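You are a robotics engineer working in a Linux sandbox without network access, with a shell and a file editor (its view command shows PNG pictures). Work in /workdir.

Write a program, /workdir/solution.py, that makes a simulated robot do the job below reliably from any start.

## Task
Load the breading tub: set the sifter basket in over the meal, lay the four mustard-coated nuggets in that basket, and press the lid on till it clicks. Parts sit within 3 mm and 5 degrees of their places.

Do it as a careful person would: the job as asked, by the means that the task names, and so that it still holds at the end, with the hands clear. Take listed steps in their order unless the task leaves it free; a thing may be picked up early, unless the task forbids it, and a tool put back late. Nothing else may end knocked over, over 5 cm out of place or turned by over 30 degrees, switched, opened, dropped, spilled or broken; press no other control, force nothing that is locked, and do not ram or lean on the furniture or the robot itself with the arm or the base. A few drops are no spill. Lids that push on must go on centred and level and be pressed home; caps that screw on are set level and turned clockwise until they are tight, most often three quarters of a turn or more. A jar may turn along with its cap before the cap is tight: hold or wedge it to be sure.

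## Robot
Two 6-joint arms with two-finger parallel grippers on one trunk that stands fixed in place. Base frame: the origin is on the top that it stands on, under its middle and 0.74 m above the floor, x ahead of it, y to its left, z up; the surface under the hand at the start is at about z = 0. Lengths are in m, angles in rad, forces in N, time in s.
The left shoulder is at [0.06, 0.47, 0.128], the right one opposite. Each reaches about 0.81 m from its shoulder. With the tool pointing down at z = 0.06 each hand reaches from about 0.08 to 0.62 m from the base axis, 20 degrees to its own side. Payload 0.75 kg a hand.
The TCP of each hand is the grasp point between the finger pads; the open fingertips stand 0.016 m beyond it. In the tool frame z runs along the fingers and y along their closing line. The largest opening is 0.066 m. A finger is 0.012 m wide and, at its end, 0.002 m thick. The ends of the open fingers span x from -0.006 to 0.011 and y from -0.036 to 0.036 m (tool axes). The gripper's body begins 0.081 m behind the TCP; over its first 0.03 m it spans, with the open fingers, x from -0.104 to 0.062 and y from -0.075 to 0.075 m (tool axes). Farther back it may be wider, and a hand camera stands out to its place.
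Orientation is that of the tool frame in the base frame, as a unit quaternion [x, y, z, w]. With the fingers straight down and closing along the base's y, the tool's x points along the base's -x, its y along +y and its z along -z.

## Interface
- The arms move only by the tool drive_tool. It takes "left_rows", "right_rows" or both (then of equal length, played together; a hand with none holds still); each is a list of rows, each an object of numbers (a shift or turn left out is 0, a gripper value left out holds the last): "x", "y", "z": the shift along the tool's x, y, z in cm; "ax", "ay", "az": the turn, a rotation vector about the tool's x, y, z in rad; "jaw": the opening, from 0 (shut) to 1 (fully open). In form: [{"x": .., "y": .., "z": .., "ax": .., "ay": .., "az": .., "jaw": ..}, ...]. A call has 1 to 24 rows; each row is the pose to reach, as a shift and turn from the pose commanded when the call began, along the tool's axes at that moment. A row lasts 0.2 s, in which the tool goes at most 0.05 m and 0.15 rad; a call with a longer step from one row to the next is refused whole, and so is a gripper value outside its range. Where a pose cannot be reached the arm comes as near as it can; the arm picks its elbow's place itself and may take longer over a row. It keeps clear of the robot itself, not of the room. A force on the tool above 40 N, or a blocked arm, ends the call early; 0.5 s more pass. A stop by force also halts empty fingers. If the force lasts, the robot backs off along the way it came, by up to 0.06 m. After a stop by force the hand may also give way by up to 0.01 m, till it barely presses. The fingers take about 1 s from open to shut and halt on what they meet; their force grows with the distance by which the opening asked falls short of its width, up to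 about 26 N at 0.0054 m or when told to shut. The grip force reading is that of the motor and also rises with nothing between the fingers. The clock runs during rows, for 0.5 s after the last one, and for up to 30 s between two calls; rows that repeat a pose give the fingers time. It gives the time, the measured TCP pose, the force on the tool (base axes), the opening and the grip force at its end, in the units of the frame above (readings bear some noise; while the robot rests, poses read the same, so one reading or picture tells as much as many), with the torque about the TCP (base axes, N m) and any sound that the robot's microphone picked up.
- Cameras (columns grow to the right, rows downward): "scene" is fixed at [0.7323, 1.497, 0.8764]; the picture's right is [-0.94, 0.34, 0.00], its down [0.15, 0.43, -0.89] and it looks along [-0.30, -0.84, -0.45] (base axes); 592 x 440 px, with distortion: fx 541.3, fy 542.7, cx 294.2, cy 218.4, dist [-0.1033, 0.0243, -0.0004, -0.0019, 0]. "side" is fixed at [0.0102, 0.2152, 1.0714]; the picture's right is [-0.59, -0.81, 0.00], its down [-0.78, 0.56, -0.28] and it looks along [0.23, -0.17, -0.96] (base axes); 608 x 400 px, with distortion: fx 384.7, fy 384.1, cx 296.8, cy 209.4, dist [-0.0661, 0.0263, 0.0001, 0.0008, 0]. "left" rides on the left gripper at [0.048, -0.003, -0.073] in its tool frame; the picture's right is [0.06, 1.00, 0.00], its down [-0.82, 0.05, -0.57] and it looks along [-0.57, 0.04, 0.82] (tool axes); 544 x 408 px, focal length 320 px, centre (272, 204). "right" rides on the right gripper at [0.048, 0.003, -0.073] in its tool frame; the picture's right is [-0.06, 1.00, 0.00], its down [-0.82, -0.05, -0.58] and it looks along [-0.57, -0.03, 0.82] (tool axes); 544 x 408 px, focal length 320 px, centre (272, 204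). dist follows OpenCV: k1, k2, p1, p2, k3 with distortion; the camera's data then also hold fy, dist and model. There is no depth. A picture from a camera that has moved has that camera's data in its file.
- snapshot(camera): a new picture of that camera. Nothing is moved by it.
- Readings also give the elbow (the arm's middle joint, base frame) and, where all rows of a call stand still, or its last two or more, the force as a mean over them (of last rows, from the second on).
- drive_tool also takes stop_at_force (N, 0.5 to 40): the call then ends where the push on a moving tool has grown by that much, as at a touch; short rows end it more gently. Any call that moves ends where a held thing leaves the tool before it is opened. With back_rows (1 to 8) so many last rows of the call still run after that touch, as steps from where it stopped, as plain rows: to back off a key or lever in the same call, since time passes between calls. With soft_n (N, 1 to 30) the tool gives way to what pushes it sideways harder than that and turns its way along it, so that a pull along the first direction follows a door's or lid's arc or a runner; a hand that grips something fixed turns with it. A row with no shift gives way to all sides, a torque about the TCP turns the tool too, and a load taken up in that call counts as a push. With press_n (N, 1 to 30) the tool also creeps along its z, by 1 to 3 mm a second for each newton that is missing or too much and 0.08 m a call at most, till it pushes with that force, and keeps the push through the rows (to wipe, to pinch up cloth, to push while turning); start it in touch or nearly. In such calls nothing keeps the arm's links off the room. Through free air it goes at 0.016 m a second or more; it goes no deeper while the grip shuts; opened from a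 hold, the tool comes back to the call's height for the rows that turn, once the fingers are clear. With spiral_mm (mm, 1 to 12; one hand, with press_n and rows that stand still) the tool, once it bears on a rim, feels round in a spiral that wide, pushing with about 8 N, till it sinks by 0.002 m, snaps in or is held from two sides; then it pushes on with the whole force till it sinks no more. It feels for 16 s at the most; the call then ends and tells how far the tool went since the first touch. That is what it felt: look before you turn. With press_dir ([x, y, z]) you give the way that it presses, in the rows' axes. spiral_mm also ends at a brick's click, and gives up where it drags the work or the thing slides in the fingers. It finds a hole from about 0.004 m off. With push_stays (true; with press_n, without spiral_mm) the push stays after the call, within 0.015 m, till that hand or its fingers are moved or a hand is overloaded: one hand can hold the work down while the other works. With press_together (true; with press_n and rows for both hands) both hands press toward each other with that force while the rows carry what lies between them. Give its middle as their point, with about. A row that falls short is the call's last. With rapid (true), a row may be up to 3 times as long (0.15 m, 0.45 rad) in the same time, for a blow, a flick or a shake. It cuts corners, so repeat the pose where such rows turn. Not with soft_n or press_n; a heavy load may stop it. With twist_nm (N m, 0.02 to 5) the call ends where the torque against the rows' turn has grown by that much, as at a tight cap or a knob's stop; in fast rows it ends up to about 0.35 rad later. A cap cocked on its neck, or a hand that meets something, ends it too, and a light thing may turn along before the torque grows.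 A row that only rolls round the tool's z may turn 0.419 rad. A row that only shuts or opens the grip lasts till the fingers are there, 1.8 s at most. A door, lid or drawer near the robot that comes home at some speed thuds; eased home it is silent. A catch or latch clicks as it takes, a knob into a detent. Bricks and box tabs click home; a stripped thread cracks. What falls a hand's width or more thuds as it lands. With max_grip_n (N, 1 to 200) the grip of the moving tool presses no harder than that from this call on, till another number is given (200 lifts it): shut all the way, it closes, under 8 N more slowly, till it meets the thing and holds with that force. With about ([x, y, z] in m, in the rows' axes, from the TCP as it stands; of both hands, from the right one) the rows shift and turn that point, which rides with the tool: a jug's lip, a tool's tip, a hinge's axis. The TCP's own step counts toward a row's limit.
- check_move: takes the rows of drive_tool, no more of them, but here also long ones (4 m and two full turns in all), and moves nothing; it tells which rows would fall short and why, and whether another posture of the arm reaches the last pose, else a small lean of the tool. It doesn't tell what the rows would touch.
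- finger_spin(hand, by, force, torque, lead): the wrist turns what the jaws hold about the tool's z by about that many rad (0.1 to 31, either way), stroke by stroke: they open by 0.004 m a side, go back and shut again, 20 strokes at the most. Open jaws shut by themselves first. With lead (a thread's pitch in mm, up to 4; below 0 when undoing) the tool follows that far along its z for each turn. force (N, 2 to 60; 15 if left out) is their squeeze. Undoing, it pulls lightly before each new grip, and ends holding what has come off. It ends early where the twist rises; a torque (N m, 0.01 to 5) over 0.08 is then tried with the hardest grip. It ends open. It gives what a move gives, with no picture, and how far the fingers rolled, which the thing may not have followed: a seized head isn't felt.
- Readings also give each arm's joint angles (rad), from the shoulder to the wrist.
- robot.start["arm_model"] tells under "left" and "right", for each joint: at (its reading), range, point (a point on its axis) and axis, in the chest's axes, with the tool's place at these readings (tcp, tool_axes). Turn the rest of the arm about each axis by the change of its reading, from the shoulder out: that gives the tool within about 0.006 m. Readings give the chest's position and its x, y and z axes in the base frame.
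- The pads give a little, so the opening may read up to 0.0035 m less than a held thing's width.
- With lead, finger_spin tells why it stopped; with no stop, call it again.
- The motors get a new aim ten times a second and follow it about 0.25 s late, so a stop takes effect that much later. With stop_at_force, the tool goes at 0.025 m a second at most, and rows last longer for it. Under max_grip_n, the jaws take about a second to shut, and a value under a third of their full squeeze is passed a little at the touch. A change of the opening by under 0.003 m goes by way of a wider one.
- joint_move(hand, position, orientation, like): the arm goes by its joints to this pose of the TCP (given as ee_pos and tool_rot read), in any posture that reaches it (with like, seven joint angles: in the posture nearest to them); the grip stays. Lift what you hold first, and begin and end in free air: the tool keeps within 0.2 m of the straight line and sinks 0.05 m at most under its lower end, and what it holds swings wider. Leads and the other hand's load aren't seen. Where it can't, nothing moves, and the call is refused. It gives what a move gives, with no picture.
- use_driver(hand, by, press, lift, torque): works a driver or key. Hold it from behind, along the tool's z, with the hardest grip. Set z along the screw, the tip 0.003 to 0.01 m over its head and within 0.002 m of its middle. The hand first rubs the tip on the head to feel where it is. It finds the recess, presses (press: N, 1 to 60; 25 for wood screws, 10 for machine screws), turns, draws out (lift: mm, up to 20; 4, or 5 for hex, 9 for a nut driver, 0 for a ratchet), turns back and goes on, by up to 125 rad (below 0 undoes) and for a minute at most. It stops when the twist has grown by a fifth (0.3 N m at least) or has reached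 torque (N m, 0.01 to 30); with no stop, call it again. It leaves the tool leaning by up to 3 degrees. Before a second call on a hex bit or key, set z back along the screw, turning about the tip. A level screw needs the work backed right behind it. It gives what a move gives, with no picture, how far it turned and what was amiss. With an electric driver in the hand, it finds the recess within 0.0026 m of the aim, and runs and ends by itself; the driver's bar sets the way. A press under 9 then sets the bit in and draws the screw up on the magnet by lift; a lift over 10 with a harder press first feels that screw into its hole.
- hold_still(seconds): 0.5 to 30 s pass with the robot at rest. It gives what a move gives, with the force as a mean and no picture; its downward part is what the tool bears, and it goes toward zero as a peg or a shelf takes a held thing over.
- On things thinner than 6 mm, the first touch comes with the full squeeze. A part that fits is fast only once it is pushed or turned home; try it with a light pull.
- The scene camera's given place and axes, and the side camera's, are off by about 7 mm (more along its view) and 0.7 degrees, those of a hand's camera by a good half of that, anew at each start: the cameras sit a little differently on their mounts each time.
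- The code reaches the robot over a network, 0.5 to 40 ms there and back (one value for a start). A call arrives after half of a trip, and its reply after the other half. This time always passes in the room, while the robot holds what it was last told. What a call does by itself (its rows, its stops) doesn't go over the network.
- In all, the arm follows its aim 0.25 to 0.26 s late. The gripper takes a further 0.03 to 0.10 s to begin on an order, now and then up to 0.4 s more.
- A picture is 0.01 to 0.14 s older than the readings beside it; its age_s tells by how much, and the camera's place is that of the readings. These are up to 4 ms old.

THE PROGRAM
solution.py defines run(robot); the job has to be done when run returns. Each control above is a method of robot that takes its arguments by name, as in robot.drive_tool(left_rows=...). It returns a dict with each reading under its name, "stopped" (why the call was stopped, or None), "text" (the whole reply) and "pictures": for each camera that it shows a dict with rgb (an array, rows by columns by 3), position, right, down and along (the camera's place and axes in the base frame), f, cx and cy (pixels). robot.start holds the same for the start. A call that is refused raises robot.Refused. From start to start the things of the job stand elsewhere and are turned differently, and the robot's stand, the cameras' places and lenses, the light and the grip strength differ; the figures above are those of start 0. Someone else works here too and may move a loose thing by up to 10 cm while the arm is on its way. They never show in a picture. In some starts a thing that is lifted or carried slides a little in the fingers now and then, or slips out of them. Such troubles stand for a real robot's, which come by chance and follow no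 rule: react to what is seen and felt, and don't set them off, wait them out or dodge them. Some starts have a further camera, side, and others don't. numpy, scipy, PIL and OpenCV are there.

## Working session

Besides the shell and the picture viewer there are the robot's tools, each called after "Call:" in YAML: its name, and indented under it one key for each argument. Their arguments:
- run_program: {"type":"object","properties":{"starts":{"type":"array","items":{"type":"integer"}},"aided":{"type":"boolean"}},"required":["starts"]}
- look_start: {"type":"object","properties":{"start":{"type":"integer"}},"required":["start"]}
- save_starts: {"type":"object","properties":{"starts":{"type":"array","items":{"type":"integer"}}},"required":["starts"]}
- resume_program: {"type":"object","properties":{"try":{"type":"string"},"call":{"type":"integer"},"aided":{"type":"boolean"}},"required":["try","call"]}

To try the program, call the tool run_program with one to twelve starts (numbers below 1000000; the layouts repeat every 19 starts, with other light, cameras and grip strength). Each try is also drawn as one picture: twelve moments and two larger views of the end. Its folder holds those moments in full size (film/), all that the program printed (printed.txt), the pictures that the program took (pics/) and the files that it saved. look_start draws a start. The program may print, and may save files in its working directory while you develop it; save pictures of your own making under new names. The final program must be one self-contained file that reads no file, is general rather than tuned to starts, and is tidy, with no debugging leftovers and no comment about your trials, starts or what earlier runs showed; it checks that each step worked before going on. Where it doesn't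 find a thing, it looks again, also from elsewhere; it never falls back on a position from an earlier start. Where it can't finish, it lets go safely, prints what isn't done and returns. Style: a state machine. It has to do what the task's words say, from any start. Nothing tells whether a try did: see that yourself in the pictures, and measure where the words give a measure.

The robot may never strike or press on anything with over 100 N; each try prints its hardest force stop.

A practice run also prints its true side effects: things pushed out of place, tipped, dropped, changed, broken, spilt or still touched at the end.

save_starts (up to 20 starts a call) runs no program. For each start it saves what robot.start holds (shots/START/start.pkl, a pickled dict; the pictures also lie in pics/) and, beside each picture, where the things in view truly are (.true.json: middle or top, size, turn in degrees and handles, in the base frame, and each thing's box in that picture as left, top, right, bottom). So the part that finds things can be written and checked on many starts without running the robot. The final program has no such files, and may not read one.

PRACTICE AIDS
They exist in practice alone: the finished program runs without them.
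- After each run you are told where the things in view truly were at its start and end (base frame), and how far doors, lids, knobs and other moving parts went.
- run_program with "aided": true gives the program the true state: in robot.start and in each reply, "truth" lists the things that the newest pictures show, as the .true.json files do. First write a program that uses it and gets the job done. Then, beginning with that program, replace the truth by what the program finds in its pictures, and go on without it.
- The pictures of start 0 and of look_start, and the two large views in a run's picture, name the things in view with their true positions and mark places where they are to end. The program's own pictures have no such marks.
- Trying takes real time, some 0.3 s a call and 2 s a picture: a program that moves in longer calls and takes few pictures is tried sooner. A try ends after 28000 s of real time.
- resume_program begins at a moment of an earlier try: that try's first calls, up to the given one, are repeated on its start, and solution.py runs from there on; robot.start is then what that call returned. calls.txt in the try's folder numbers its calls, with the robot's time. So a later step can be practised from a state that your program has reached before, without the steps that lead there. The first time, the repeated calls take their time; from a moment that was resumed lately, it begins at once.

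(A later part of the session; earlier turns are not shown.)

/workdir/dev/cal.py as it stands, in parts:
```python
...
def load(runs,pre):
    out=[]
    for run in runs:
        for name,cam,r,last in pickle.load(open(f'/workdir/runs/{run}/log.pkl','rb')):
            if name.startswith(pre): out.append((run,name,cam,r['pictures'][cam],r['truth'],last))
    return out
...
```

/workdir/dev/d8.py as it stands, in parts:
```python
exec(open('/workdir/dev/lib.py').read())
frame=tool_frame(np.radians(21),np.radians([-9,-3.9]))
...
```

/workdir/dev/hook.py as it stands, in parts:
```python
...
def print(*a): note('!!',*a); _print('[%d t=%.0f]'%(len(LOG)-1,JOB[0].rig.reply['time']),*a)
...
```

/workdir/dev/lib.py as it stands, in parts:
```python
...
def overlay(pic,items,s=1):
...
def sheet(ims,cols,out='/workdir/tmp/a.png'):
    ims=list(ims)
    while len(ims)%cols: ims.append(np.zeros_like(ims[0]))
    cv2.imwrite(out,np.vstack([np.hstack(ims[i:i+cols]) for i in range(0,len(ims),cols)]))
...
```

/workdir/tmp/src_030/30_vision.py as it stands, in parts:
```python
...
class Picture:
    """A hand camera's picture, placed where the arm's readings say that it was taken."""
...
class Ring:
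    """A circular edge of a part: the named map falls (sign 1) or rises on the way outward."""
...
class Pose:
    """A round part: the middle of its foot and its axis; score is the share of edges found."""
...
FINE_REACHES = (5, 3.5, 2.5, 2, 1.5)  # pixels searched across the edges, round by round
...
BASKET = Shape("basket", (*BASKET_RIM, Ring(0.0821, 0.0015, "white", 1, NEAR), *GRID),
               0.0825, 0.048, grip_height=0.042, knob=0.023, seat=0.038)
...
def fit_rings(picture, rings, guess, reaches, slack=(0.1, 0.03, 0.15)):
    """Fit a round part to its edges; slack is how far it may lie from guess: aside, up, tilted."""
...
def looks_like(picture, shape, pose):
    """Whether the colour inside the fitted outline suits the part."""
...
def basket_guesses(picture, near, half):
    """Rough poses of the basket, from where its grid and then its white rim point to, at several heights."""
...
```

View /workdir/tmp/a.png

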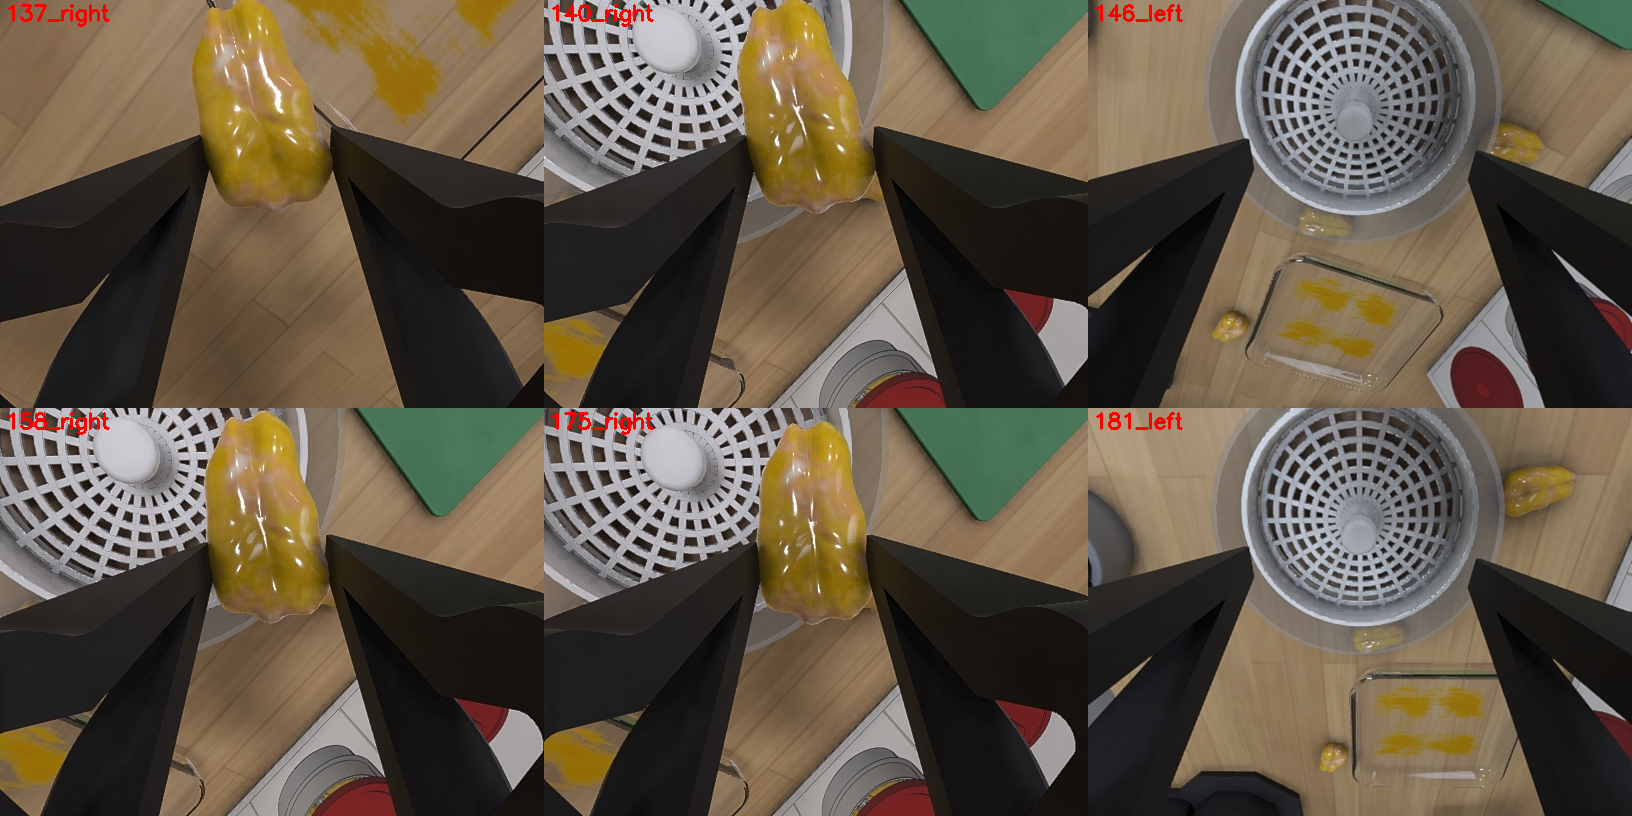

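View /workdir/tmp/b.png

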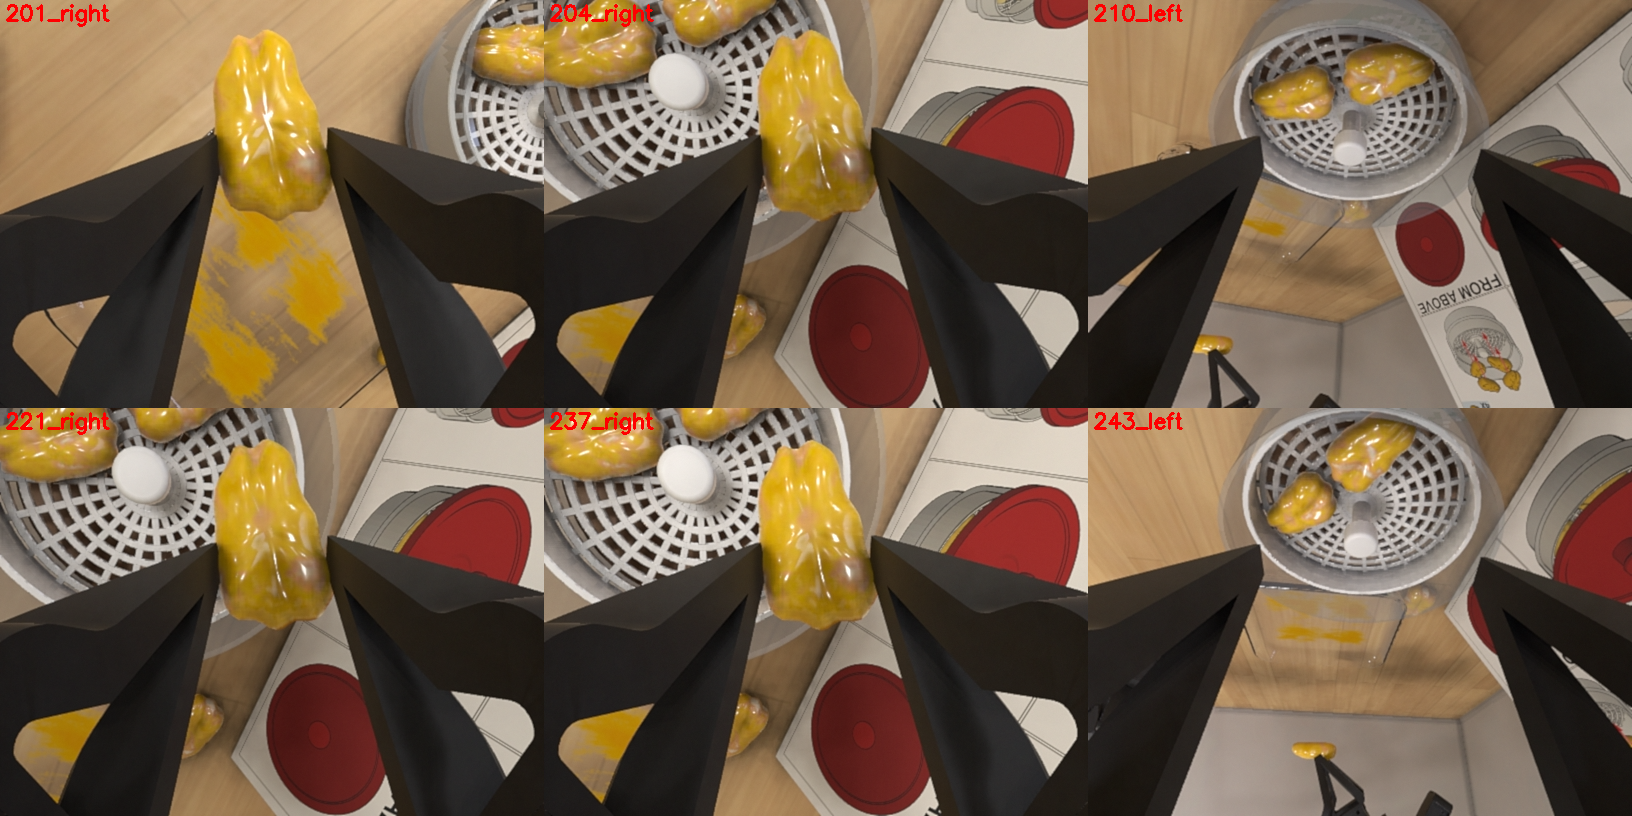

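```bash
cd /workdir; cat src/30_vision.py; grep -n "def overlook" -A14 src/40_plan.py; cat runs/032_start1913/pics/140_right.json
```

```text
# ---------------------------------------------------------------- pictures

TIP_CORNERS = np.array([[0.0075, -1, 0.0155], [-0.0022, -1, 0.0155],
                        [0.0075, 1, 0.0155], [-0.0022, 1, 0.0155]])  # y in half openings


def disc(radius):
    return cv2.getStructuringElement(cv2.MORPH_ELLIPSE, (2 * radius + 1,) * 2)


class Picture:
    """A hand camera's picture, placed where the arm's readings say that it was taken."""

    def __init__(self, shot, mount=np.zeros(3)):
        self.rgb = np.ascontiguousarray(shot["rgb"])
        self.axes = Rotation.from_matrix([shot["right"], shot["down"], shot["along"]]).as_matrix()
        self.eye = shot["position"] + mount @ self.axes
        self.focal, self.middle = shot["f"], np.array([shot["cx"], shot["cy"]]) - 0.5
        red, green, blue = np.log(self.rgb.astype(np.float32) + 12).transpose(2, 0, 1)
        light = (red + green + blue) / 3
        self.maps = {"light": light, "white": np.minimum(red, blue), "red": red - green,
                     "grey": blue - red, "pink": red - 1.5 * green + 0.5 * blue + 0.25 * light}
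        yellow = ((green - blue > 0.62) & (red > green - 0.05) & (red - green < 0.6)).astype(np.uint8)
        dark = cv2.GaussianBlur(self.rgb, (0, 0), 0.7).max(2) < 62
        self.dark = cv2.morphologyEx(dark.astype(np.uint8), cv2.MORPH_OPEN, np.ones((5, 5)))
        labels, _ = ndimage.label(self.dark)
        border = np.r_[labels[150:, 0], labels[150:, -1], labels[-1]]
        robot = np.isin(labels, border[border > 0]).astype(np.uint8)
        self.open = np.pad(1 - cv2.dilate(robot, disc(3))[3:-3, 3:-3], 3)
        mustard = cv2.morphologyEx(cv2.morphologyEx(yellow, cv2.MORPH_OPEN, disc(2)), cv2.MORPH_CLOSE, disc(7))
        self.clear = self.open & ~cv2.dilate(mustard, disc(4))

    def seen_from(self, origin, frame):
        """The same picture, placed in other axes."""
        picture = copy.copy(self)
        picture.eye, picture.axes = (self.eye - origin) @ frame, self.axes @ frame
        return picture

    def project(self, points):
        seen = (points - self.eye) @ self.axes.T
        return seen[..., :2] / np.maximum(seen[..., 2:], 1e-3) * self.focal + self.middle

    def slopes(self, points, normals):
        """Pixels by which each point's image moves along its normal for a shift of the point."""
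        seen = (points - self.eye) @ self.axes.T
        depth = -(normals * seen[:, :2]).sum(1) / seen[:, 2]
        return np.c_[normals, depth] * (self.focal / seen[:, 2:]) @ self.axes

    def on_plane(self, pixels, z):
        rays = np.insert((np.asarray(pixels, float) - self.middle) / self.focal, 2, 1.0, axis=-1) @ self.axes
        return self.eye + rays * (z - self.eye[2]) / np.minimum(rays[..., 2:], -1e-3)

    @staticmethod
    def sample(image, pixels):
        flat = np.clip(pixels, -9, 9999).astype(np.float32).reshape(len(pixels), -1, 2)
        values = cv2.remap(image, flat, None, cv2.INTER_LINEAR, borderMode=cv2.BORDER_REPLICATE)
        return values.reshape(pixels.shape[:-1] + image.shape[2:])

    def shows(self, pixels, mustard=False):
        return self.sample(self.open if mustard else self.clear, pixels) > 0

    def hide(self, points):
        """Leave out of round fits what lies behind the hull of these points."""
        cv2.fillConvexPoly(self.clear, cv2.convexHull(np.int32(self.project(points))), 0)

    def between_fingers(self):
        """The tints in the patch that a held nugget covers."""
        return cv2.GaussianBlur(self.maps["grey"], (0, 0), 2)[120:200, 244:300].ravel()

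    def plan_view(self, centre, half, cell):
        """A level grid round centre: its points and their pixels."""
        steps = np.arange(-half, half + cell / 2, cell)
        grid = centre + np.stack([*np.meshgrid(steps, steps), np.zeros((len(steps),) * 2)], -1)
        return grid, self.project(grid)


def camera_offset(picture, tcp, frame, opening):
    """How far the camera sits off its given place, from the corners of the open fingertips."""
    labels, _ = ndimage.label(picture.dark)
    seen = []
    for sign, patch in ((1, labels[200:260, :120]), (-1, labels[200:260, -120:])):
        if not patch.any():
            return None
        rows, columns = np.nonzero(labels[:215] == np.bincount(patch[patch > 0]).argmax())
        if not len(rows):
            return None
        for score in (0.6 * sign * columns - rows, sign * columns + 0.1 * rows):
            seen.append([columns[score.argmax()], rows[score.argmax()]])
    corners = tcp + TIP_CORNERS * [1, opening / 2, 1] @ frame.T
    shift = np.zeros(3)
    for _ in range(4):
        miss = (seen - picture.project(corners + shift)).ravel()
        slopes = picture.slopes(np.repeat(corners + shift, 2, 0), np.tile(np.eye(2), (4, 1)))
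        shift += np.linalg.lstsq(slopes, miss, rcond=None)[0]
    return -picture.axes @ shift if np.abs(miss).max() < 5 and norm(shift) < 0.02 else None


# ---------------------------------------------------------------- round parts

@dataclass(frozen=True)
class Ring:
    """A circular edge of a part: the named map falls (sign 1) or rises on the way outward."""
    radius: float
    height: float
    map: str
    sign: int = 1
    span: tuple = (-99.0, 99.0)  # outward slopes of the line of sight at which it is an edge
    fine: bool = False  # used only once the fit is close
    under: tuple = ()  # radius and height of an opening that it is seen through


@dataclass(frozen=True)
class Shape:
    """A round part: its edges and its measures."""
    name: str
    rings: tuple
    radius: float
    height: float
    grip_height: float = 0.0
    knob: float = 0.0  # the knob's diameter
    seat: float = 0.0  # height of its foot in the loaded tub
    sure: float = 0.72  # a score that only a right fit reaches


@dataclass
class Pose:
    """A round part: the middle of its foot and its axis; score is the share of edges found."""
    foot: np.ndarray
    axis: np.ndarray = field(default_factory=UP.copy)
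    score: float = 0.0
    count: int = 0

    def up(self, height):
        return self.foot + height * self.axis

    @property
    def frame(self):
        return aligning(UP, self.axis)

    @property
    def tilt(self):
        return angle_between(self.axis, UP)


FINE_REACHES = (5, 3.5, 2.5, 2, 1.5)  # pixels searched across the edges, round by round
FAR, NEAR = (-99.0, 0.0), (0.0, 99.0)
RIM_Z, RIM_INNER, RIM_OUTER = 0.092, 0.0875, 0.0905
RIM = (Ring(0.0905, RIM_Z, "grey", 1, FAR), Ring(0.0875, 0.0917, "grey", -1, NEAR),
       Ring(0.0876, 0.0915, "grey", -1, (-0.9, 0.0), fine=True))
FOOT = Ring(0.0764, 0.0025, "grey", 1, (0.4, 99.0))
MEAL = Ring(0.0756, 0.0224, "pink", under=(0.0775, 0.037))
TUB = Shape("tub", (MEAL, *RIM, FOOT), RIM_OUTER, RIM_Z)
GRID = tuple(Ring(0.02876 + 0.00938 * i + edge, 0.0039, "white", sign, fine=True, under=(0.0775, 0.028))
             for i in range(5) for edge, sign in ((0.0, 1), (0.0046, -1)))
BASKET_RIM = (Ring(0.0821, 0.0279, "white", 1, FAR), Ring(0.0781, 0.0276, "white", -1))
BASKET = Shape("basket", (*BASKET_RIM, Ring(0.0821, 0.0015, "white", 1, NEAR), *GRID),
               0.0825, 0.048, grip_height=0.042, knob=0.023, seat=0.038)
LID = Shape("lid", (Ring(0.0948, 0.012, "red", 1, FAR), Ring(0.0946, -0.0015, "red", 1, NEAR),
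                    Ring(0.0949, 0.0098, "light", 1, (0.25, 99.0), fine=True)),
            0.0975, 0.04, grip_height=0.033, knob=0.032, seat=0.085, sure=0.92)


def ring_edges(picture, pose, ring, reach):
    """Search across a ring. Returns its points in the part's axes, their normals in the picture,
    the edge pixels, and which of them are real edges."""
    angles = np.linspace(0, 2 * np.pi, 120 if ring.radius > 0.072 else 45, endpoint=False)
    outward = np.c_[np.cos(angles), np.sin(angles), 0 * angles]
    local = outward * ring.radius + UP * ring.height
    swing = pose.frame
    to_eye = (picture.eye - pose.foot) @ swing - local
    slope = (to_eye * outward).sum(1) / np.maximum(to_eye[:, 2], 0.01)
    keep = (ring.span[0] < slope) & (slope <= ring.span[1])
    if ring.under:
        passing = local + to_eye * (ring.under[1] - ring.height) / np.maximum(to_eye[:, 2:], 1e-4)
        keep &= np.hypot(passing[:, 0], passing[:, 1]) < ring.under[0]
    tangents = np.cross(UP, outward)
    points = pose.foot + local @ swing.T
    pixels = picture.project(points)
    keep &= picture.shows(pixels) & ((points - picture.eye) @ picture.axes[2] > 0.02)
    if not keep.any():
        return np.zeros((0, 3)), np.zeros((0, 2)), np.zeros((0, 2)), np.zeros(0, bool)
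    local, points, pixels = local[keep], points[keep], pixels[keep]
    along = picture.project(points + 1e-4 * tangents[keep] @ swing.T) - pixels
    along /= np.linalg.norm(along, axis=1, keepdims=True)
    normals = along[:, ::-1] * [1, -1]
    normals *= np.sign((picture.slopes(points, normals) * (outward[keep] @ swing.T)).sum(1))[:, None]
    steps = np.arange(-reach - 1, reach + 1.1, 0.5)
    comb = (pixels[:, None, None] + steps[:, None, None] * normals[:, None, None]
            + np.arange(-2, 3)[:, None] * along[:, None, None])
    profile = picture.sample(picture.maps[ring.map], comb).mean(2)
    fall = ndimage.gaussian_filter1d(ring.sign * (profile[:, :-2] - profile[:, 2:]), 1.0, axis=1)
    best = fall[:, 1:-1].argmax(1) + 1
    before, peak, after = (fall[np.arange(len(best)), best + i] for i in (-1, 0, 1))
    offset = steps[best + 1] + 0.25 * (before - after) / np.minimum(before - 2 * peak + after, -1e-6)
    real = (peak >= before) & (peak >= after) & (peak > 0.012)
    return local, normals, pixels + offset[:, None] * normals, real


def fit_rings(picture, rings, guess, reaches, slack=(0.1, 0.03, 0.15)):
    """Fit a round part to its edges; slack is how far it may lie from guess: aside, up, tilted."""
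    pose = Pose(guess.foot.copy(), guess.axis.copy())
    stiffness = 1 / np.array(slack)[[0, 0, 1, 2, 2]] ** 2
    for reach in reaches:
        used = [ring for ring in rings if reach <= 2.5 or not ring.fine]
        found = [ring_edges(picture, pose, ring, reach) for ring in used]
        local, normals, edges, real = (np.concatenate(part) for part in zip(*found))
        if real.sum() < 15:
            return Pose(pose.foot, pose.axis)
        for scale in np.maximum(reach / np.array([2, 3, 4, 6, 8]), 0.35):
            arms = local @ pose.frame.T
            miss = ((edges - picture.project(pose.foot + arms)) * normals).sum(1)
            slopes = picture.slopes(pose.foot + arms, normals)
            jacobian = np.c_[slopes, np.cross(arms, slopes)[:, :2]]
            weights = real / (1 + (miss / scale) ** 2) ** 1.5
            back = np.r_[guess.foot - pose.foot, np.cross(pose.axis, guess.axis)[:2]]
            step = np.linalg.solve(jacobian.T * weights @ jacobian + np.diag(stiffness),
                                   jacobian.T @ (weights * miss) + stiffness * back)
            pose.foot, pose.axis = pose.foot + step[:3], turn([*step[3:], 0]) @ pose.axis
    pose.count = int((real & (np.abs(miss) < 0.9)).sum())
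    pose.score = pose.count / len(real)
    return pose


def centre_votes(picture, name, centre, half, cell, order, profile):
    """Peaks (vote, point) near centre of how well the edges of a map, seen from above, point to there.

    Order 1 asks for a rise toward the point, order 4 for rings and spokes round it; profile weighs
    the edges by their distance."""
    grid, pixels = picture.plan_view(centre, half + 0.11, cell)
    shown = ndimage.binary_erosion(picture.shows(pixels), iterations=2)
    rows, columns = np.gradient(cv2.GaussianBlur(picture.sample(picture.maps[name], pixels), (0, 0), 1.0))
    size = np.hypot(rows, columns)
    edges = np.exp(1j * order * np.arctan2(rows, columns)) * shown * size / (size + 0.012 * order)
    x, y = np.meshgrid(*[np.arange(-int(0.108 / cell), int(0.108 / cell) + 1) * cell] * 2)
    kernel = profile(np.hypot(x, y)) * np.exp(-1j * order * np.arctan2(y, x))
    votes = signal.fftconvolve(edges, kernel / np.abs(kernel).sum(), "same").real
    votes[radius_from(grid, centre) > half] = 0
    peaks = (votes == ndimage.maximum_filter(votes, int(0.033 / cell))) & (votes > 0.06 / order)
    return list(zip(votes[peaks], grid[peaks]))


def strongest(peaks, count):
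    return [point for _, point in sorted(peaks, key=lambda peak: -peak[0])[:count]]


def looks_like(picture, shape, pose):
    """Whether the colour inside the fitted outline suits the part."""
    points = pose.up(shape.rings[0].height) + np.array(
        [level(a) * r for a in np.linspace(0, 6.2, 40) for r in (0.03, 0.045, 0.055, 0.065)]) @ pose.frame.T
    pixels = picture.project(points)
    pixels = pixels[picture.shows(pixels)]
    if len(pixels) < 20:
        return False
    colours = np.log(picture.sample(picture.rgb, pixels) + 12.0)
    if shape is BASKET:
        brightest = colours[np.argsort(-colours[:, 2])[:len(colours) // 5]]
        return np.ptp(np.median(brightest, 0)) < 0.3 and colours[:, 2].std() > 0.1
    redness, yellowness = -np.diff(colours).T
    if shape is LID:
        return np.percentile(redness, 85) > 0.6
    return -0.03 < np.median(redness) < 0.5 and np.median(yellowness) < 0.4


def bell(radius, width):
    return lambda r: np.exp(-((r - radius) / width) ** 2)


def seen_at(picture, near, point, height):
    """The pose that has point this high on its axis. A rise from near is put down to the camera's tilt."""
    ahead = at_height(point - picture.eye, 0.0)
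    slope = (point - near.up(height))[2] * ahead / (ahead @ ahead + 0.08**2)
    axis = unit(near.axis - slope)
    return Pose(point - height * axis, axis)


def basket_guesses(picture, near, half):
    """Rough poses of the basket, from where its grid and then its white rim point to, at several heights."""
    floor, rim = GRID[0].height, BASKET.rings[0].height
    peaks = centre_votes(picture, "white", near.up(floor), half, 0.001, 4, lambda r: 1.0 * (abs(r - 0.045) < 0.025))
    for point, rise in itertools.product(strongest(peaks, 2), (0, -10, 10, -20, 20, -32, 32)):
        guess = seen_at(picture, near, picture.on_plane(picture.project(point), point[2] + rise / 1000), floor)
        yield fit_rings(picture, BASKET_RIM, guess, (11, 8, 5), (0.03, 0.015, 0.04))
        yield guess
    peaks = []
    for rise in np.arange(-4, 5) * 0.007:
        peaks += centre_votes(picture, "white", near.up(rim + rise), half, 0.0014, 1,
                              lambda r: bell(0.083, 0.002)(r) - bell(0.078, 0.002)(r))
    for point in strongest(peaks, 5):
        yield fit_rings(picture, BASKET_RIM, seen_at(picture, near, point, rim), (11, 8, 5), (0.03, 0.015, 0.04))


def disc_guesses(picture, shape, near, half):
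    """Rough fits of a part that shows as a disc of its own colour."""
    ring, peaks = shape.rings[0], []
    for rise in (0.0, 0.014, -0.014, 0.028, -0.028):
        peaks += centre_votes(picture, ring.map, near.up(ring.height + rise), half, 0.003, 1, bell(ring.radius, 0.005))
    for point in [near.up(ring.height)] + strongest(peaks, 6):
        guess = seen_at(picture, near, point, ring.height)
        for reaches in ((8, 6), (20, 14, 10)):
            pose = fit_rings(picture, shape.rings, guess, reaches, (0.1, 0.015, 0.03))
            yield fit_rings(picture, shape.rings, pose, (7, 5), (0.1, 0.03, 0.05))


def find_round(picture, shape, near, half=0.05):
    """The best fit of a shape within half of a pose, or None."""
    best = None
    guesses = (basket_guesses(picture, near, half + 0.02) if shape is BASKET
               else disc_guesses(picture, shape, near, half + 0.02))
    for guess in itertools.chain([near], guesses):
        pose = fit_rings(picture, shape.rings, guess, FINE_REACHES)
        if (pose.score > 0.55 and pose.count > 40 and pose.tilt < 0.6 and -0.04 < pose.foot[2] < 0.2
                and looks_like(picture, shape, pose) and (best is None or pose.count > best.count)):
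            best = pose
            if best.score > shape.sure:
                break
    return best


def follow_round(picture, shape, expected):
    """The pose of a part that may hardly show but is expected within a few millimetres, or None."""
    fits = [fit_rings(picture, shape.rings, Pose(expected.foot + offset, expected.axis), (9, *FINE_REACHES),
                      (0.003, 0.0003, 0.003)) for offset in (0.0, *(0.003 * level(a) for a in range(6)))]
    best = max(fits, key=lambda pose: pose.count)
    return best if best.score > 0.36 and best.count > 30 else None


def tub_round(picture, part, seat):
    """The tub's pose from its rim and foot, given a part that sits in it."""
    guess = Pose(part.up(-seat), part.axis)
    tub = fit_rings(picture, (*RIM, FOOT), guess, (6, 4, 2.5, 2, 1.5), (0.01, 0.002, 0.01))
    return tub if tub.score > 0.4 and tub.count > 40 else None
207:def overlook(place):
208-    """A point high over a place in the basket, drawn back till the basket's middle is in the camera's view."""
209-    above = place.position + 0.09 * UP
210-    eye, sight = above + place.frame @ CAMERA, place.frame @ [-0.2, 0.0, 1.0]
211-    ahead = level(heading_and_lean(place.frame)[0])
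212-    return above - max((eye - sight * eye[2] / sight[2]) @ ahead, 0.0) * ahead
{"position": [0.2839, 0.0391, 0.2389], "right": [0.7333, 0.631, 0.2535], "down": [0.5401, -0.767, 0.3465], "along": [0.413, -0.1172, -0.9032], "f": 320.5, "cx": 272.0, "cy": 204.0, "age_s": 0.028}
```

```bash
cd /workdir; cat src/20_arm.py; cat dev/hook.py; cat dev/ed.py; cat mk.sh; ls dev
```

```text
# ---------------------------------------------------------------- arms

JOINTS = [0, 1, 3, 4, 5, 6]  # the moving ones among an arm's seven readings
FLANGE = np.array([[0.0, 0.0, 1.0], [0.0, 1.0, 0.0], [-1.0, 0.0, 0.0]])
STIFFNESS = 180 * np.array([1, 1, 1, 0.4, 0.4, 0.4])  # N m / rad
OPENING = 0.066


class Arm:
    """One arm. Its joints stick within a band round their aim, so each is aimed past its goal."""

    def __init__(self, rig, name):
        self.rig, self.name = rig, name
        model = rig.robot.start["arm_model"][name]
        points = np.array(model["point"])
        self.shoulder = points[1] + rig.robot.start["chest position"]
        self.side = np.sign(model["axis"][0][2])
        self.upper = norm(points[3] - points[1])
        self.fore = norm(points[5] - points[3])
        self.hand = norm(model["tcp"] - points[5])
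        rise = np.arctan2((points[3] - points[1])[2],
                          (points[3] - points[1]) @ level(self.side * model["at"][0]))
        self.crook = np.pi / 2 - model["at"][1] - rise
        self.limits = np.array(model["range"])[JOINTS] + [0.06, -0.06]
        self.limits[4, 0] = 0.2  # stay off the wrist's singular pose
        self.learnt = np.zeros((2, 6))
        self.aim = self.joints - self.band(self.joints).mean(0)
        self.mounts = []  # sightings of the camera's offset from its given place

    def reading(self, key):
        return np.array(self.rig.reply[f"{self.name}_{key}"], float)

    @property
    def position(self):
        return self.reading("ee_pos")

    @property
    def frame(self):
        return Rotation.from_quat(self.reading("tool_rot")).as_matrix()

    @property
    def joints(self):
        return self.reading("joint angles")[JOINTS]

    @property
    def width(self):
        return float(self.reading("width"))

    @property
    def push(self):
        """The upward force on the tool."""
        return float(self.reading("wrist_force")[2])

    @property
    def mount(self):
        return np.median(self.mounts, 0) if self.mounts else np.zeros(3)

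    def look(self):
        shot = self.rig.robot.snapshot(camera=self.name)["pictures"][self.name]
        if len(self.mounts) < 3 and self.width > OPENING - 0.001:
            offset = camera_offset(Picture(shot), self.position, self.frame, self.width)
            self.mounts += [] if offset is None else [offset]
        return Picture(shot, self.mount)

    def azimuth(self, point):
        return bearing(point - self.shoulder)

    def forward(self, q):
        rise = np.pi / 2 - self.crook - q[1]
        slope = np.pi / 2 - q[1] - q[2]
        out = level(self.side * q[0])
        wrist = (self.shoulder + self.upper * (np.cos(rise) * out + np.sin(rise) * UP)
                 + self.fore * (np.cos(slope) * out + np.sin(slope) * UP))
        frame = (Rotation.from_euler("ZY", [self.side * q[0], -slope]) * Rotation.from_euler(
            "XYX", [self.side * q[3], q[4], self.side * q[5]])).as_matrix() @ FLANGE
        return wrist + self.hand * frame[:, 2], frame

    def inverse(self, position, frame, spare=0.004):
        """Joint angles for a pose, or None if it isn't in reach with this much to spare."""
        span = position - self.hand * frame[:, 2] - self.shoulder
        length = norm(span)
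        if not 0.1 + spare < length < self.upper + self.fore - spare:
            return None
        lift = np.arccos((self.upper**2 + length**2 - self.fore**2) / (2 * self.upper * length))
        inner = np.arccos((self.upper**2 + self.fore**2 - length**2) / (2 * self.upper * self.fore))
        rise = np.arctan2(span[2], norm(span[:2])) + lift
        slope = rise + inner - np.pi
        forearm = Rotation.from_euler("ZY", [bearing(span), -slope]).as_matrix()
        a, b, c = Rotation.from_matrix(forearm.T @ frame @ FLANGE.T).as_euler("XYX")
        q = np.array([self.side * bearing(span), np.pi / 2 - self.crook - rise,
                      rise - slope + self.crook, self.side * a, b, self.side * c])
        inside = np.all(q > self.limits[:, 0] + 5 * spare) and np.all(q < self.limits[:, 1] - 5 * spare)
        return q if inside and abs(a) < 1.7 else None

    def reaches(self, position, frame, spare=0.012):
        return self.inverse(position, frame, spare) is not None

    def nearest(self, position, frame):
        """The point in reach that is nearest to position, toward the shoulder or away from it."""
        for step in sorted(np.arange(-0.2, 0.2, 0.004), key=abs):
            point = position + step * level(self.azimuth(position))
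            if self.reaches(point, frame, 0.006):
                return point
        return position

    def band(self, q):
        """How far each joint rests from its aim after rising (row 0) and after falling (row 1)."""
        elbow = self.upper * np.sin(q[1] + self.crook)
        hand = self.hand * np.sin(q[1] + q[2] + q[4])
        rising = [-5, 2 + 25 * elbow, 2, -3, -4 + 35 * hand, -6]
        falling = [5, 18 + 80 * elbow + 30 * hand, 20 + 60 * hand, 3, 70 * hand, 6]
        return np.array([rising, falling]) / 1000 + self.learnt

    def rows(self, poses):
        start, axes = self.forward(self.aim)
        steps = [[*(axes.T @ (position - start) * 100), *turn_vector(axes.T @ frame)] for position, frame in poses]
        return [dict(zip(("x", "y", "z", "ax", "ay", "az"), map(float, step))) for step in steps]

    def drive(self, aims, jaw=None, **options):
        """Run one row for each set of joint aims; returns why it was stopped, if it was."""
        rows = self.rows(map(self.forward, aims))
        if jaw is not None:
            rows = [dict(row, jaw=float(np.clip(jaw / OPENING, 0, 1))) for row in rows]
        stopped = self.rig.call("drive_tool", **{f"{self.name}_rows": rows}, **options)["stopped"]
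        self.aim = aims[-1]
        if stopped:
            self.aim = self.joints - self.band(self.joints).mean(0)
        return stopped

    def route(self, position, frame, speed):
        """Joint angles along a straight line, eased at both ends; the wrist rolls the free way."""
        ends = []
        for point, axes in ((self.position, self.frame), (position, frame)):
            heading, lean = heading_and_lean(axes)
            wrist = point - self.hand * axes[:, 2]
            ends.append(np.r_[point, self.azimuth(wrist) + wrap(heading - self.azimuth(wrist)), lean])
        change = ends[1] - ends[0]
        count = 1 + int(np.ceil(max(norm(change[:3]) / (speed * 0.2), norm(change[3:]) / 0.1)))
        steps = np.minimum(np.minimum(np.arange(1, count + 2), np.arange(count + 1, 0, -1)), 2.0)
        path = []
        for share in np.cumsum(steps) / steps.sum():
            way = ends[0] + share * change
            path.append(self.inverse(way[:3], tool_frame(way[3], way[4:]), 0.002))
        if path[-1] is None:
            raise Setback(f"the {self.name} hand can't reach {np.round(position, 3)}")
        return [q for q in path if q is not None]

    def follow(self, path, jaw=None, touching=False):
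        """Lead the joints along a path, each aimed beyond it by its friction; that is learnt from what
        they miss by, unless the hand may be touching something and feels it."""
        for first in range(0, len(path), 10):
            q, aim, aims, way = self.joints, self.aim, [], np.zeros(6)
            for goal in path[first:first + 10]:
                moves = np.abs(goal - q) > 0.0008
                way = np.where(moves, np.sign(goal - q), way)
                band = self.band(goal)
                ahead = np.where(moves, goal - np.where(way > 0, band[0], band[1]), aim)
                (p0, r0), (p1, r1) = self.forward(aim), self.forward(ahead)
                parts = int(np.ceil(max(norm(p1 - p0) / 0.045, norm(turn_vector(r0.T @ r1)) / 0.135, 0.1)))
                aims += [aim + (ahead - aim) * (i + 1) / parts for i in range(parts)]
                q, aim = np.where(moves, goal, q), ahead
            for i in range(0, len(aims), 24):
                stopped = self.drive(aims[i:i + 24], jaw)
                if stopped:
                    raise Setback(f"the {self.name} hand was {stopped}")
            if not touching or self.push < 1.5:
                self.learnt += np.array([way > 0, way < 0]) * 0.8 * np.clip(self.joints - q, -0.012, 0.012)

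    def move(self, position, frame=None, speed=0.16, jaw=None, within=None):
        """Go straight through free air; with within, correct until the reading is that near."""
        frame = self.frame if frame is None else frame
        for _ in range(5 if within else 1):
            self.follow(self.route(position, frame, speed), jaw)
            miss = self.position - position
            if norm(miss) > 0.03:
                raise Setback(f"the {self.name} hand fell short")
            if within and norm(miss * [1, 1, 0.5]) < within:
                break

    def lower(self, position, frame):
        """Go down in short steps; returns how far above position the hand met something, or 0."""
        count, pushes = int(np.ceil(norm(position - self.position) / 0.0085)), []
        for goal in [*np.linspace(self.position, position, count + 1)[1:], position]:
            self.follow(self.route(goal, frame, 0.04), touching=True)
            pushes.append(self.push)
            if self.position[2] > goal[2] + 0.0055 and self.push > 2.5 or self.push > pushes[0] + 10:
                break
            if len(pushes) >= count and self.position[2] < position[2] + 0.0025:
                return 0.0
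        return max(self.position[2] - position[2], 0.0)

    def pushing_down(self):
        """The change of the joints' aims that adds about one newton of push, straight down."""
        height = self.forward(self.joints)[0][2]
        drops = [height - self.forward(self.joints + step)[0][2] for step in np.eye(6) * 1e-4]
        return np.array(drops) / 1e-4 / STIFFNESS

    def allows(self, poses):
        """Whether the robot would follow these poses without meeting itself."""
        reply = self.rig.robot.check_move(**{f"{self.name}_rows": self.rows(poses)})
        return "every row is in reach" in reply["text"]

    def grip(self, opening, **options):
        self.drive([self.aim] * 3, opening, **options)

    def reset_aim(self):
        """In free air, after a stop: give the arm an absolute aim, so that it is known again."""
        position, frame = self.forward(self.aim)
        self.rig.call("joint_move", hand=self.name, position=position.tolist(),
                      orientation=Rotation.from_matrix(frame).as_quat().tolist(),
                      like=np.insert(self.aim, 2, 0.0).tolist())


class Rig:
    """The robot with its newest readings."""

    def __init__(self, robot):
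        self.robot, self.reply = robot, robot.start
        self.left, self.right = Arm(self, "left"), Arm(self, "right")
        self.arms = (self.left, self.right)
        self.clicked = False  # whether the lid was heard to click

    def call(self, control, **arguments):
        try:
            self.reply = getattr(self.robot, control)(**arguments)
        except self.robot.Refused as refusal:
            raise Setback(f"{control} was refused: {refusal}") from refusal
        self.clicked |= bool(re.search("snap|click", str(self.reply.get("heard"))))
        return self.reply

    def other(self, arm):
        return self.right if arm is self.left else self.left



# ================= development hook
import pickle, sys, time as _time
np.set_printoptions(precision=1,suppress=True,linewidth=200)
LOG=[]; TRUTH={}; NUG=[]; NAMES={'tub':'breading tub','basket':'sifter basket','lid':'breading tub lid'}; TAG=['']; JOB=[]; VERB=1
def mm(v): return np.round(np.asarray(v)*1000,1)
TRACE=open('trace.txt','w',buffering=1); _print=print
def note(*a): _print(*a,file=TRACE)
def print(*a): note('!!',*a); _print('[%d t=%.0f]'%(len(LOG)-1,JOB[0].rig.reply['time']),*a)
def say(*a): note('   [%d]'%(len(LOG)-1),*a)
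def note_truth(r):
    NUG[:]=[t for t in r.get('truth') or [] if 'nugget' in t['name']]
    for t in r.get('truth') or []:
        if 'nugget' not in t['name']: TRUTH[t['name']]=t
def true_foot(name):
    t=TRUTH.get(NAMES[name]); return at_height(t['centre'],t['foot_top_z'][0]) if t else np.full(3,np.nan)
def trel(name): return ('true',mm(true_foot(name)-true_foot('tub')),TRUTH.get(NAMES[name],{}).get('tilt')) if TRUTH else ()
def install(job):
    rig=job.rig; robot=rig.robot; note_truth(robot.start); snap=robot.snapshot; JOB[:]=[job]
    def snapshot(camera):
        r=snap(camera=camera); note_truth(r)
        arm=getattr(rig,camera,None); f=sys._getframe(2); names=[]
        while f and len(names)<3: names.append(f.f_code.co_name); f=f.f_back
        LOG.append(dict(cam=camera,shot=r['pictures'][camera],truth=r.get('truth'),tag=TAG[0]+' '+names[0],last={k:v for k,v in rig.reply.items() if k not in('pictures','arm_model')},mount=arm and arm.mount,load=job.load and (job.load.arm.name,job.load.middle.copy(),job.load.axes.copy()),tub=job.tub,parts={k.name:v for k,v in job.parts.items()}))
        return r
    robot.snapshot=snapshot
def wrap_(owner,name,after):
    g=globals() if owner is None else None
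    f=g[name] if g else getattr(owner,name)
    def w(*a,**k):
        r=f(*a,**k); after(r,*a,**k); return r
    if g: g[name]=w
    else: setattr(owner,name,w)
wrap_(Job,'__init__',lambda r,job,robot: install(job))
def _state(name):
    f=getattr(Job,name)
    def w(job):
        TAG[0]=name; note(name.upper(),'t=%.0f'%job.rig.reply['time'],'cpu %.0f'%_time.process_time()); return f(job)
    setattr(Job,name,w)
for _s in State:
    if _s is not State.END: _state(_s.name.lower())
def _tub(r,job,*a,**k):
    if not r: return say('no tub')
    say('tub',mm(job.tub.foot),'%.2f'%job.tub.score,[s.name for s in job.inside],*((mm(job.shift),'tilt %.1f'%np.degrees(job.parts[BASKET].tilt),*trel('basket'),'laid',['%.0f@%.0f s%.2f'%(norm(n.foot[:2])*1e3,np.degrees(bearing(n.foot)),n.score) for n in job.laid]) if BASKET in job.inside and BASKET in job.parts else ()))
wrap_(Job,'read_tub',_tub)
wrap_(Job,'watch_tub',lambda r,job,*a: say('watched',mm(job.tub.foot),'tilt %.1f'%np.degrees(job.tub.tilt),job.watched.count))
def _round(r,pic,shape,near,half=0):
    job=JOB[0]; c=sys._getframe(2).f_code.co_name
    if c=='servo' and r: say(shape.name,'seen',mm((r.foot-job.tub.foot)@job.tub.frame),'tilt %.1f s%.2f'%(np.degrees(angle_between(r.axis,job.tub.axis)),r.score),*trel(shape.name))
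    elif c!='read_tub': say(c,shape.name,*((mm(r.foot),'tilt %.1f s%.2f n%d'%(np.degrees(r.tilt),r.score,r.count)) if r else ('none',)))
wrap_(None,'find_round',_round)
wrap_(None,'find_nuggets',lambda r,*a,**k: sys._getframe(2).f_code.co_name!='nuggets_in' and say(sys._getframe(2).f_code.co_name,['%s %.0f s%.2f'%(mm(n.foot[:2]),np.degrees(n.heading),n.score) for n in r]))
wrap_(None,'follow_round',lambda r,*a: say('follow',*((mm(r.foot),'tilt %.1f s%.2f n%d'%(np.degrees(r.tilt),r.score,r.count)) if r else ('none',))))
wrap_(None,'roomier_shifts',lambda r,*a: say('slide',mm(r[0])))
wrap_(None,'freeing_shifts',lambda r,n,h,room: len(r) and say('free',mm(r[0]),'from',mm(room(outline(n)).min())))
wrap_(None,'refit_dish',lambda r,*a,**k: say('refit','%s %.0f s%.2f'%(mm(r.foot[:2]),np.degrees(r.heading),r.score)))
wrap_(None,'find_dish',lambda r,*a,**k: say('dish',r and ('%s %.0f s%.2f'%(mm(r.foot[:2]),np.degrees(r.heading),r.score))))
def _way(w):
    if w is None: return 'none'
    h,l=heading_and_lean(w.frame); return '%s head %.0f lean %s open %.0f clear %.1f cost %.1f'%(mm(w.position),np.degrees(h),np.degrees(l),w.opening*1e3,w.clearance*1e3,w.cost)
wrap_(Job,'choose_grasp',lambda r,*a: say('grasp',r[0].name,_way(r[1])))
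wrap_(Job,'choose_place',lambda r,*a: say('place',_way(r)))
wrap_(Arm,'lower',lambda r,arm,p,f: say('lower',arm.name,'short',mm(r),'miss',mm(arm.position-p),arm.reading('wrist_force')))
wrap_(Arm,'grip',lambda r,arm,o,**k: o==0 and say('grip',arm.name,mm(arm.width),arm.reading('gripper_force')))
def _drive(r,arm,aims,*a,**k):
    f=sys._getframe(2); n=[]
    while f: n.append(f.f_code.co_name); f=f.f_back
    if 'slide' in n: say('  slid',len(aims),mm(arm.position),'aim',mm(arm.forward(aims[-1])[0]),'w',mm(arm.width),arm.reading('wrist_force'))
wrap_(Arm,'drive',_drive)
def _call(r,rig,control,**k):
    if r.get('heard') or r.get('stopped'): say('heard',r.get('heard'),'stopped',r.get('stopped'))
    if TAG[0]=='press_lid' and JOB[0].load: a=JOB[0].load.arm; say('press',mm(a.position),a.reading('wrist_force'))
wrap_(Rig,'call',_call)
_run=run
def run(robot):
    try: _run(robot)
    finally: _print('pictures',len(LOG),'cpu %.0f'%_time.process_time()); pickle.dump([{k:(dict(v.__dict__) if isinstance(v,Pose) else {a:dict(b.__dict__) for a,b in v.items()} if k=='parts' else v) for k,v in e.items()} for e in LOG],open('log.pkl','wb'))
def sub(path, old, new):
    s=open(path).read(); assert s.count(old)==1, (path, old, s.count(old)); open(path,'w').write(s.replace(old,new))
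def block(path, a, b, new):
    s=open(path).read(); assert s.count(a)==1,(a,s.count(a)); i=s.index(a); j=s.index(b,i) if b else len(s); open(path,'w').write(s[:i]+new+s[j:])
J='src/50_job.py'; A='src/20_arm.py'; F='src/35_food.py'; P='src/40_plan.py'; V='src/30_vision.py'; H='dev/hook.py'
#!/bin/bash
cd /workdir; cat src/*.py "$@" > solution.py; python -m py_compile solution.py
b1.py
base.py
c1.py
c2.py
c3.py
c4.py
cal.py
cal_bl.py
cal_f.py
cal_tub.py
cal_tub2.py
d1.py
d2.py
d3.py
d4.py
d5.py
d6.py
d7.py
d8.py
d9.py
e1.py
e2.py
e3.py
e4.py
e5.py
ed.py
f1.py
fault.py
g1.py
g2.py
g3.py
g4.py
g5.py
h0.py
h1.py
h2.py
h2.sh
h3.py
hook.py
k1.py
kin.py
lib.py
n0.py
n1.py
n2.py
n3.py
n4.py
n5.py
n6.py
p1.py
p_self.py
r1.py
r2.py
r3.py
r4.py
r5.py
s0.py
s1.py
s2.py
s3.py
s4.py
s5.py
t1.py
t5.py
v1.py
v2.py
v3.py
v4.py
x1.py
```

```bash
cd /workdir; cat > dev/q1.py <<'E'
exec(open('/workdir/dev/lib.py').read())
cases=[('032_start1913',n,[0.265,0.024]) for n in ('140','158','175')]+[('031_start1903',n,[0.385,-0.124]) for n in ('204','221','237')]
ims=[]
for run,n,xy in cases:
    shot=json.load(open(f'runs/{run}/pics/{n}_right.json')); shot={k:(np.array(v) if isinstance(v,list) else v) for k,v in shot.items()}
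    shot['rgb']=cv2.imread(f'runs/{run}/pics/{n}_right.png')[:,:,::-1]
    pic=Picture(shot); near=Pose(np.array([*xy,0.038]))
    res=[]
    for g in itertools.chain([near],basket_guesses(pic,near,0.07)):
        p=fit_rings(pic,BASKET.rings,g,FINE_REACHES); res.append((p.count,p))
    res.sort(key=lambda r:-r[0])
    print(run,n,len(res),[(c,round(p.score,2),(p.foot*1000).round(0).tolist(),round(np.degrees(p.tilt),1),looks_like(pic,BASKET,p)) for c,p in res[:3]])
    ims.append(overlay(pic,[([dataclasses.replace(r,under=()) for r in BASKET.rings],res[0][1])]) if 0 else overlay(pic,[([Ring(r.radius,r.height,r.map,r.sign,r.span) for r in BASKET.rings],res[0][1])]))
sheet(ims,3)
E
python3 dev/q1.py; grep -n "basket" runs/031_start1903/calls.txt | head -2
```

```text
032_start1913 140 34 [(148, 0.73, [258.0, 38.0, 44.0], np.float64(1.3), np.True_), (70, 0.29, [265.0, 50.0, 11.0], np.float64(18.0), np.True_), (69, 0.23, [254.0, 28.0, -3.0], np.float64(6.2), np.True_)]
032_start1913 158 34 [(76, 0.33, [258.0, 36.0, 39.0], np.float64(3.6), np.True_), (71, 0.23, [255.0, 29.0, 0.0], np.float64(7.4), np.True_), (68, 0.24, [254.0, 25.0, 15.0], np.float64(5.8), np.True_)]
032_start1913 175 34 [(169, 0.73, [258.0, 39.0, 44.0], np.float64(1.9), np.True_), (111, 0.45, [257.0, 37.0, 38.0], np.float64(2.6), np.True_), (99, 0.29, [253.0, 35.0, -8.0], np.float64(6.3), np.True_)]
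031_start1903 204 34 [(66, 0.29, [409.0, -96.0, 33.0], np.float64(2.3), np.True_), (62, 0.28, [412.0, -91.0, 26.0], np.float64(7.5), np.True_), (56, 0.27, [403.0, -95.0, 44.0], np.float64(9.0), np.True_)]
031_start1903 221 34 [(168, 0.78, [390.0, -110.0, 38.0], np.float64(1.2), np.True_), (80, 0.32, [396.0, -104.0, 17.0], np.float64(8.8), np.True_), (72, 0.32, [408.0, -98.0, 43.0], np.float64(7.6), np.True_)]
031_start1903 237 34 [(163, 0.72, [390.0, -110.0, 38.0], np.float64(1.4), np.True_), (84, 0.32, [396.0, -104.0, 17.0], np.float64(8.3), np.True_), (70, 0.3, [408.0, -98.0, 42.0], np.float64(6.4), np.True_)]
```

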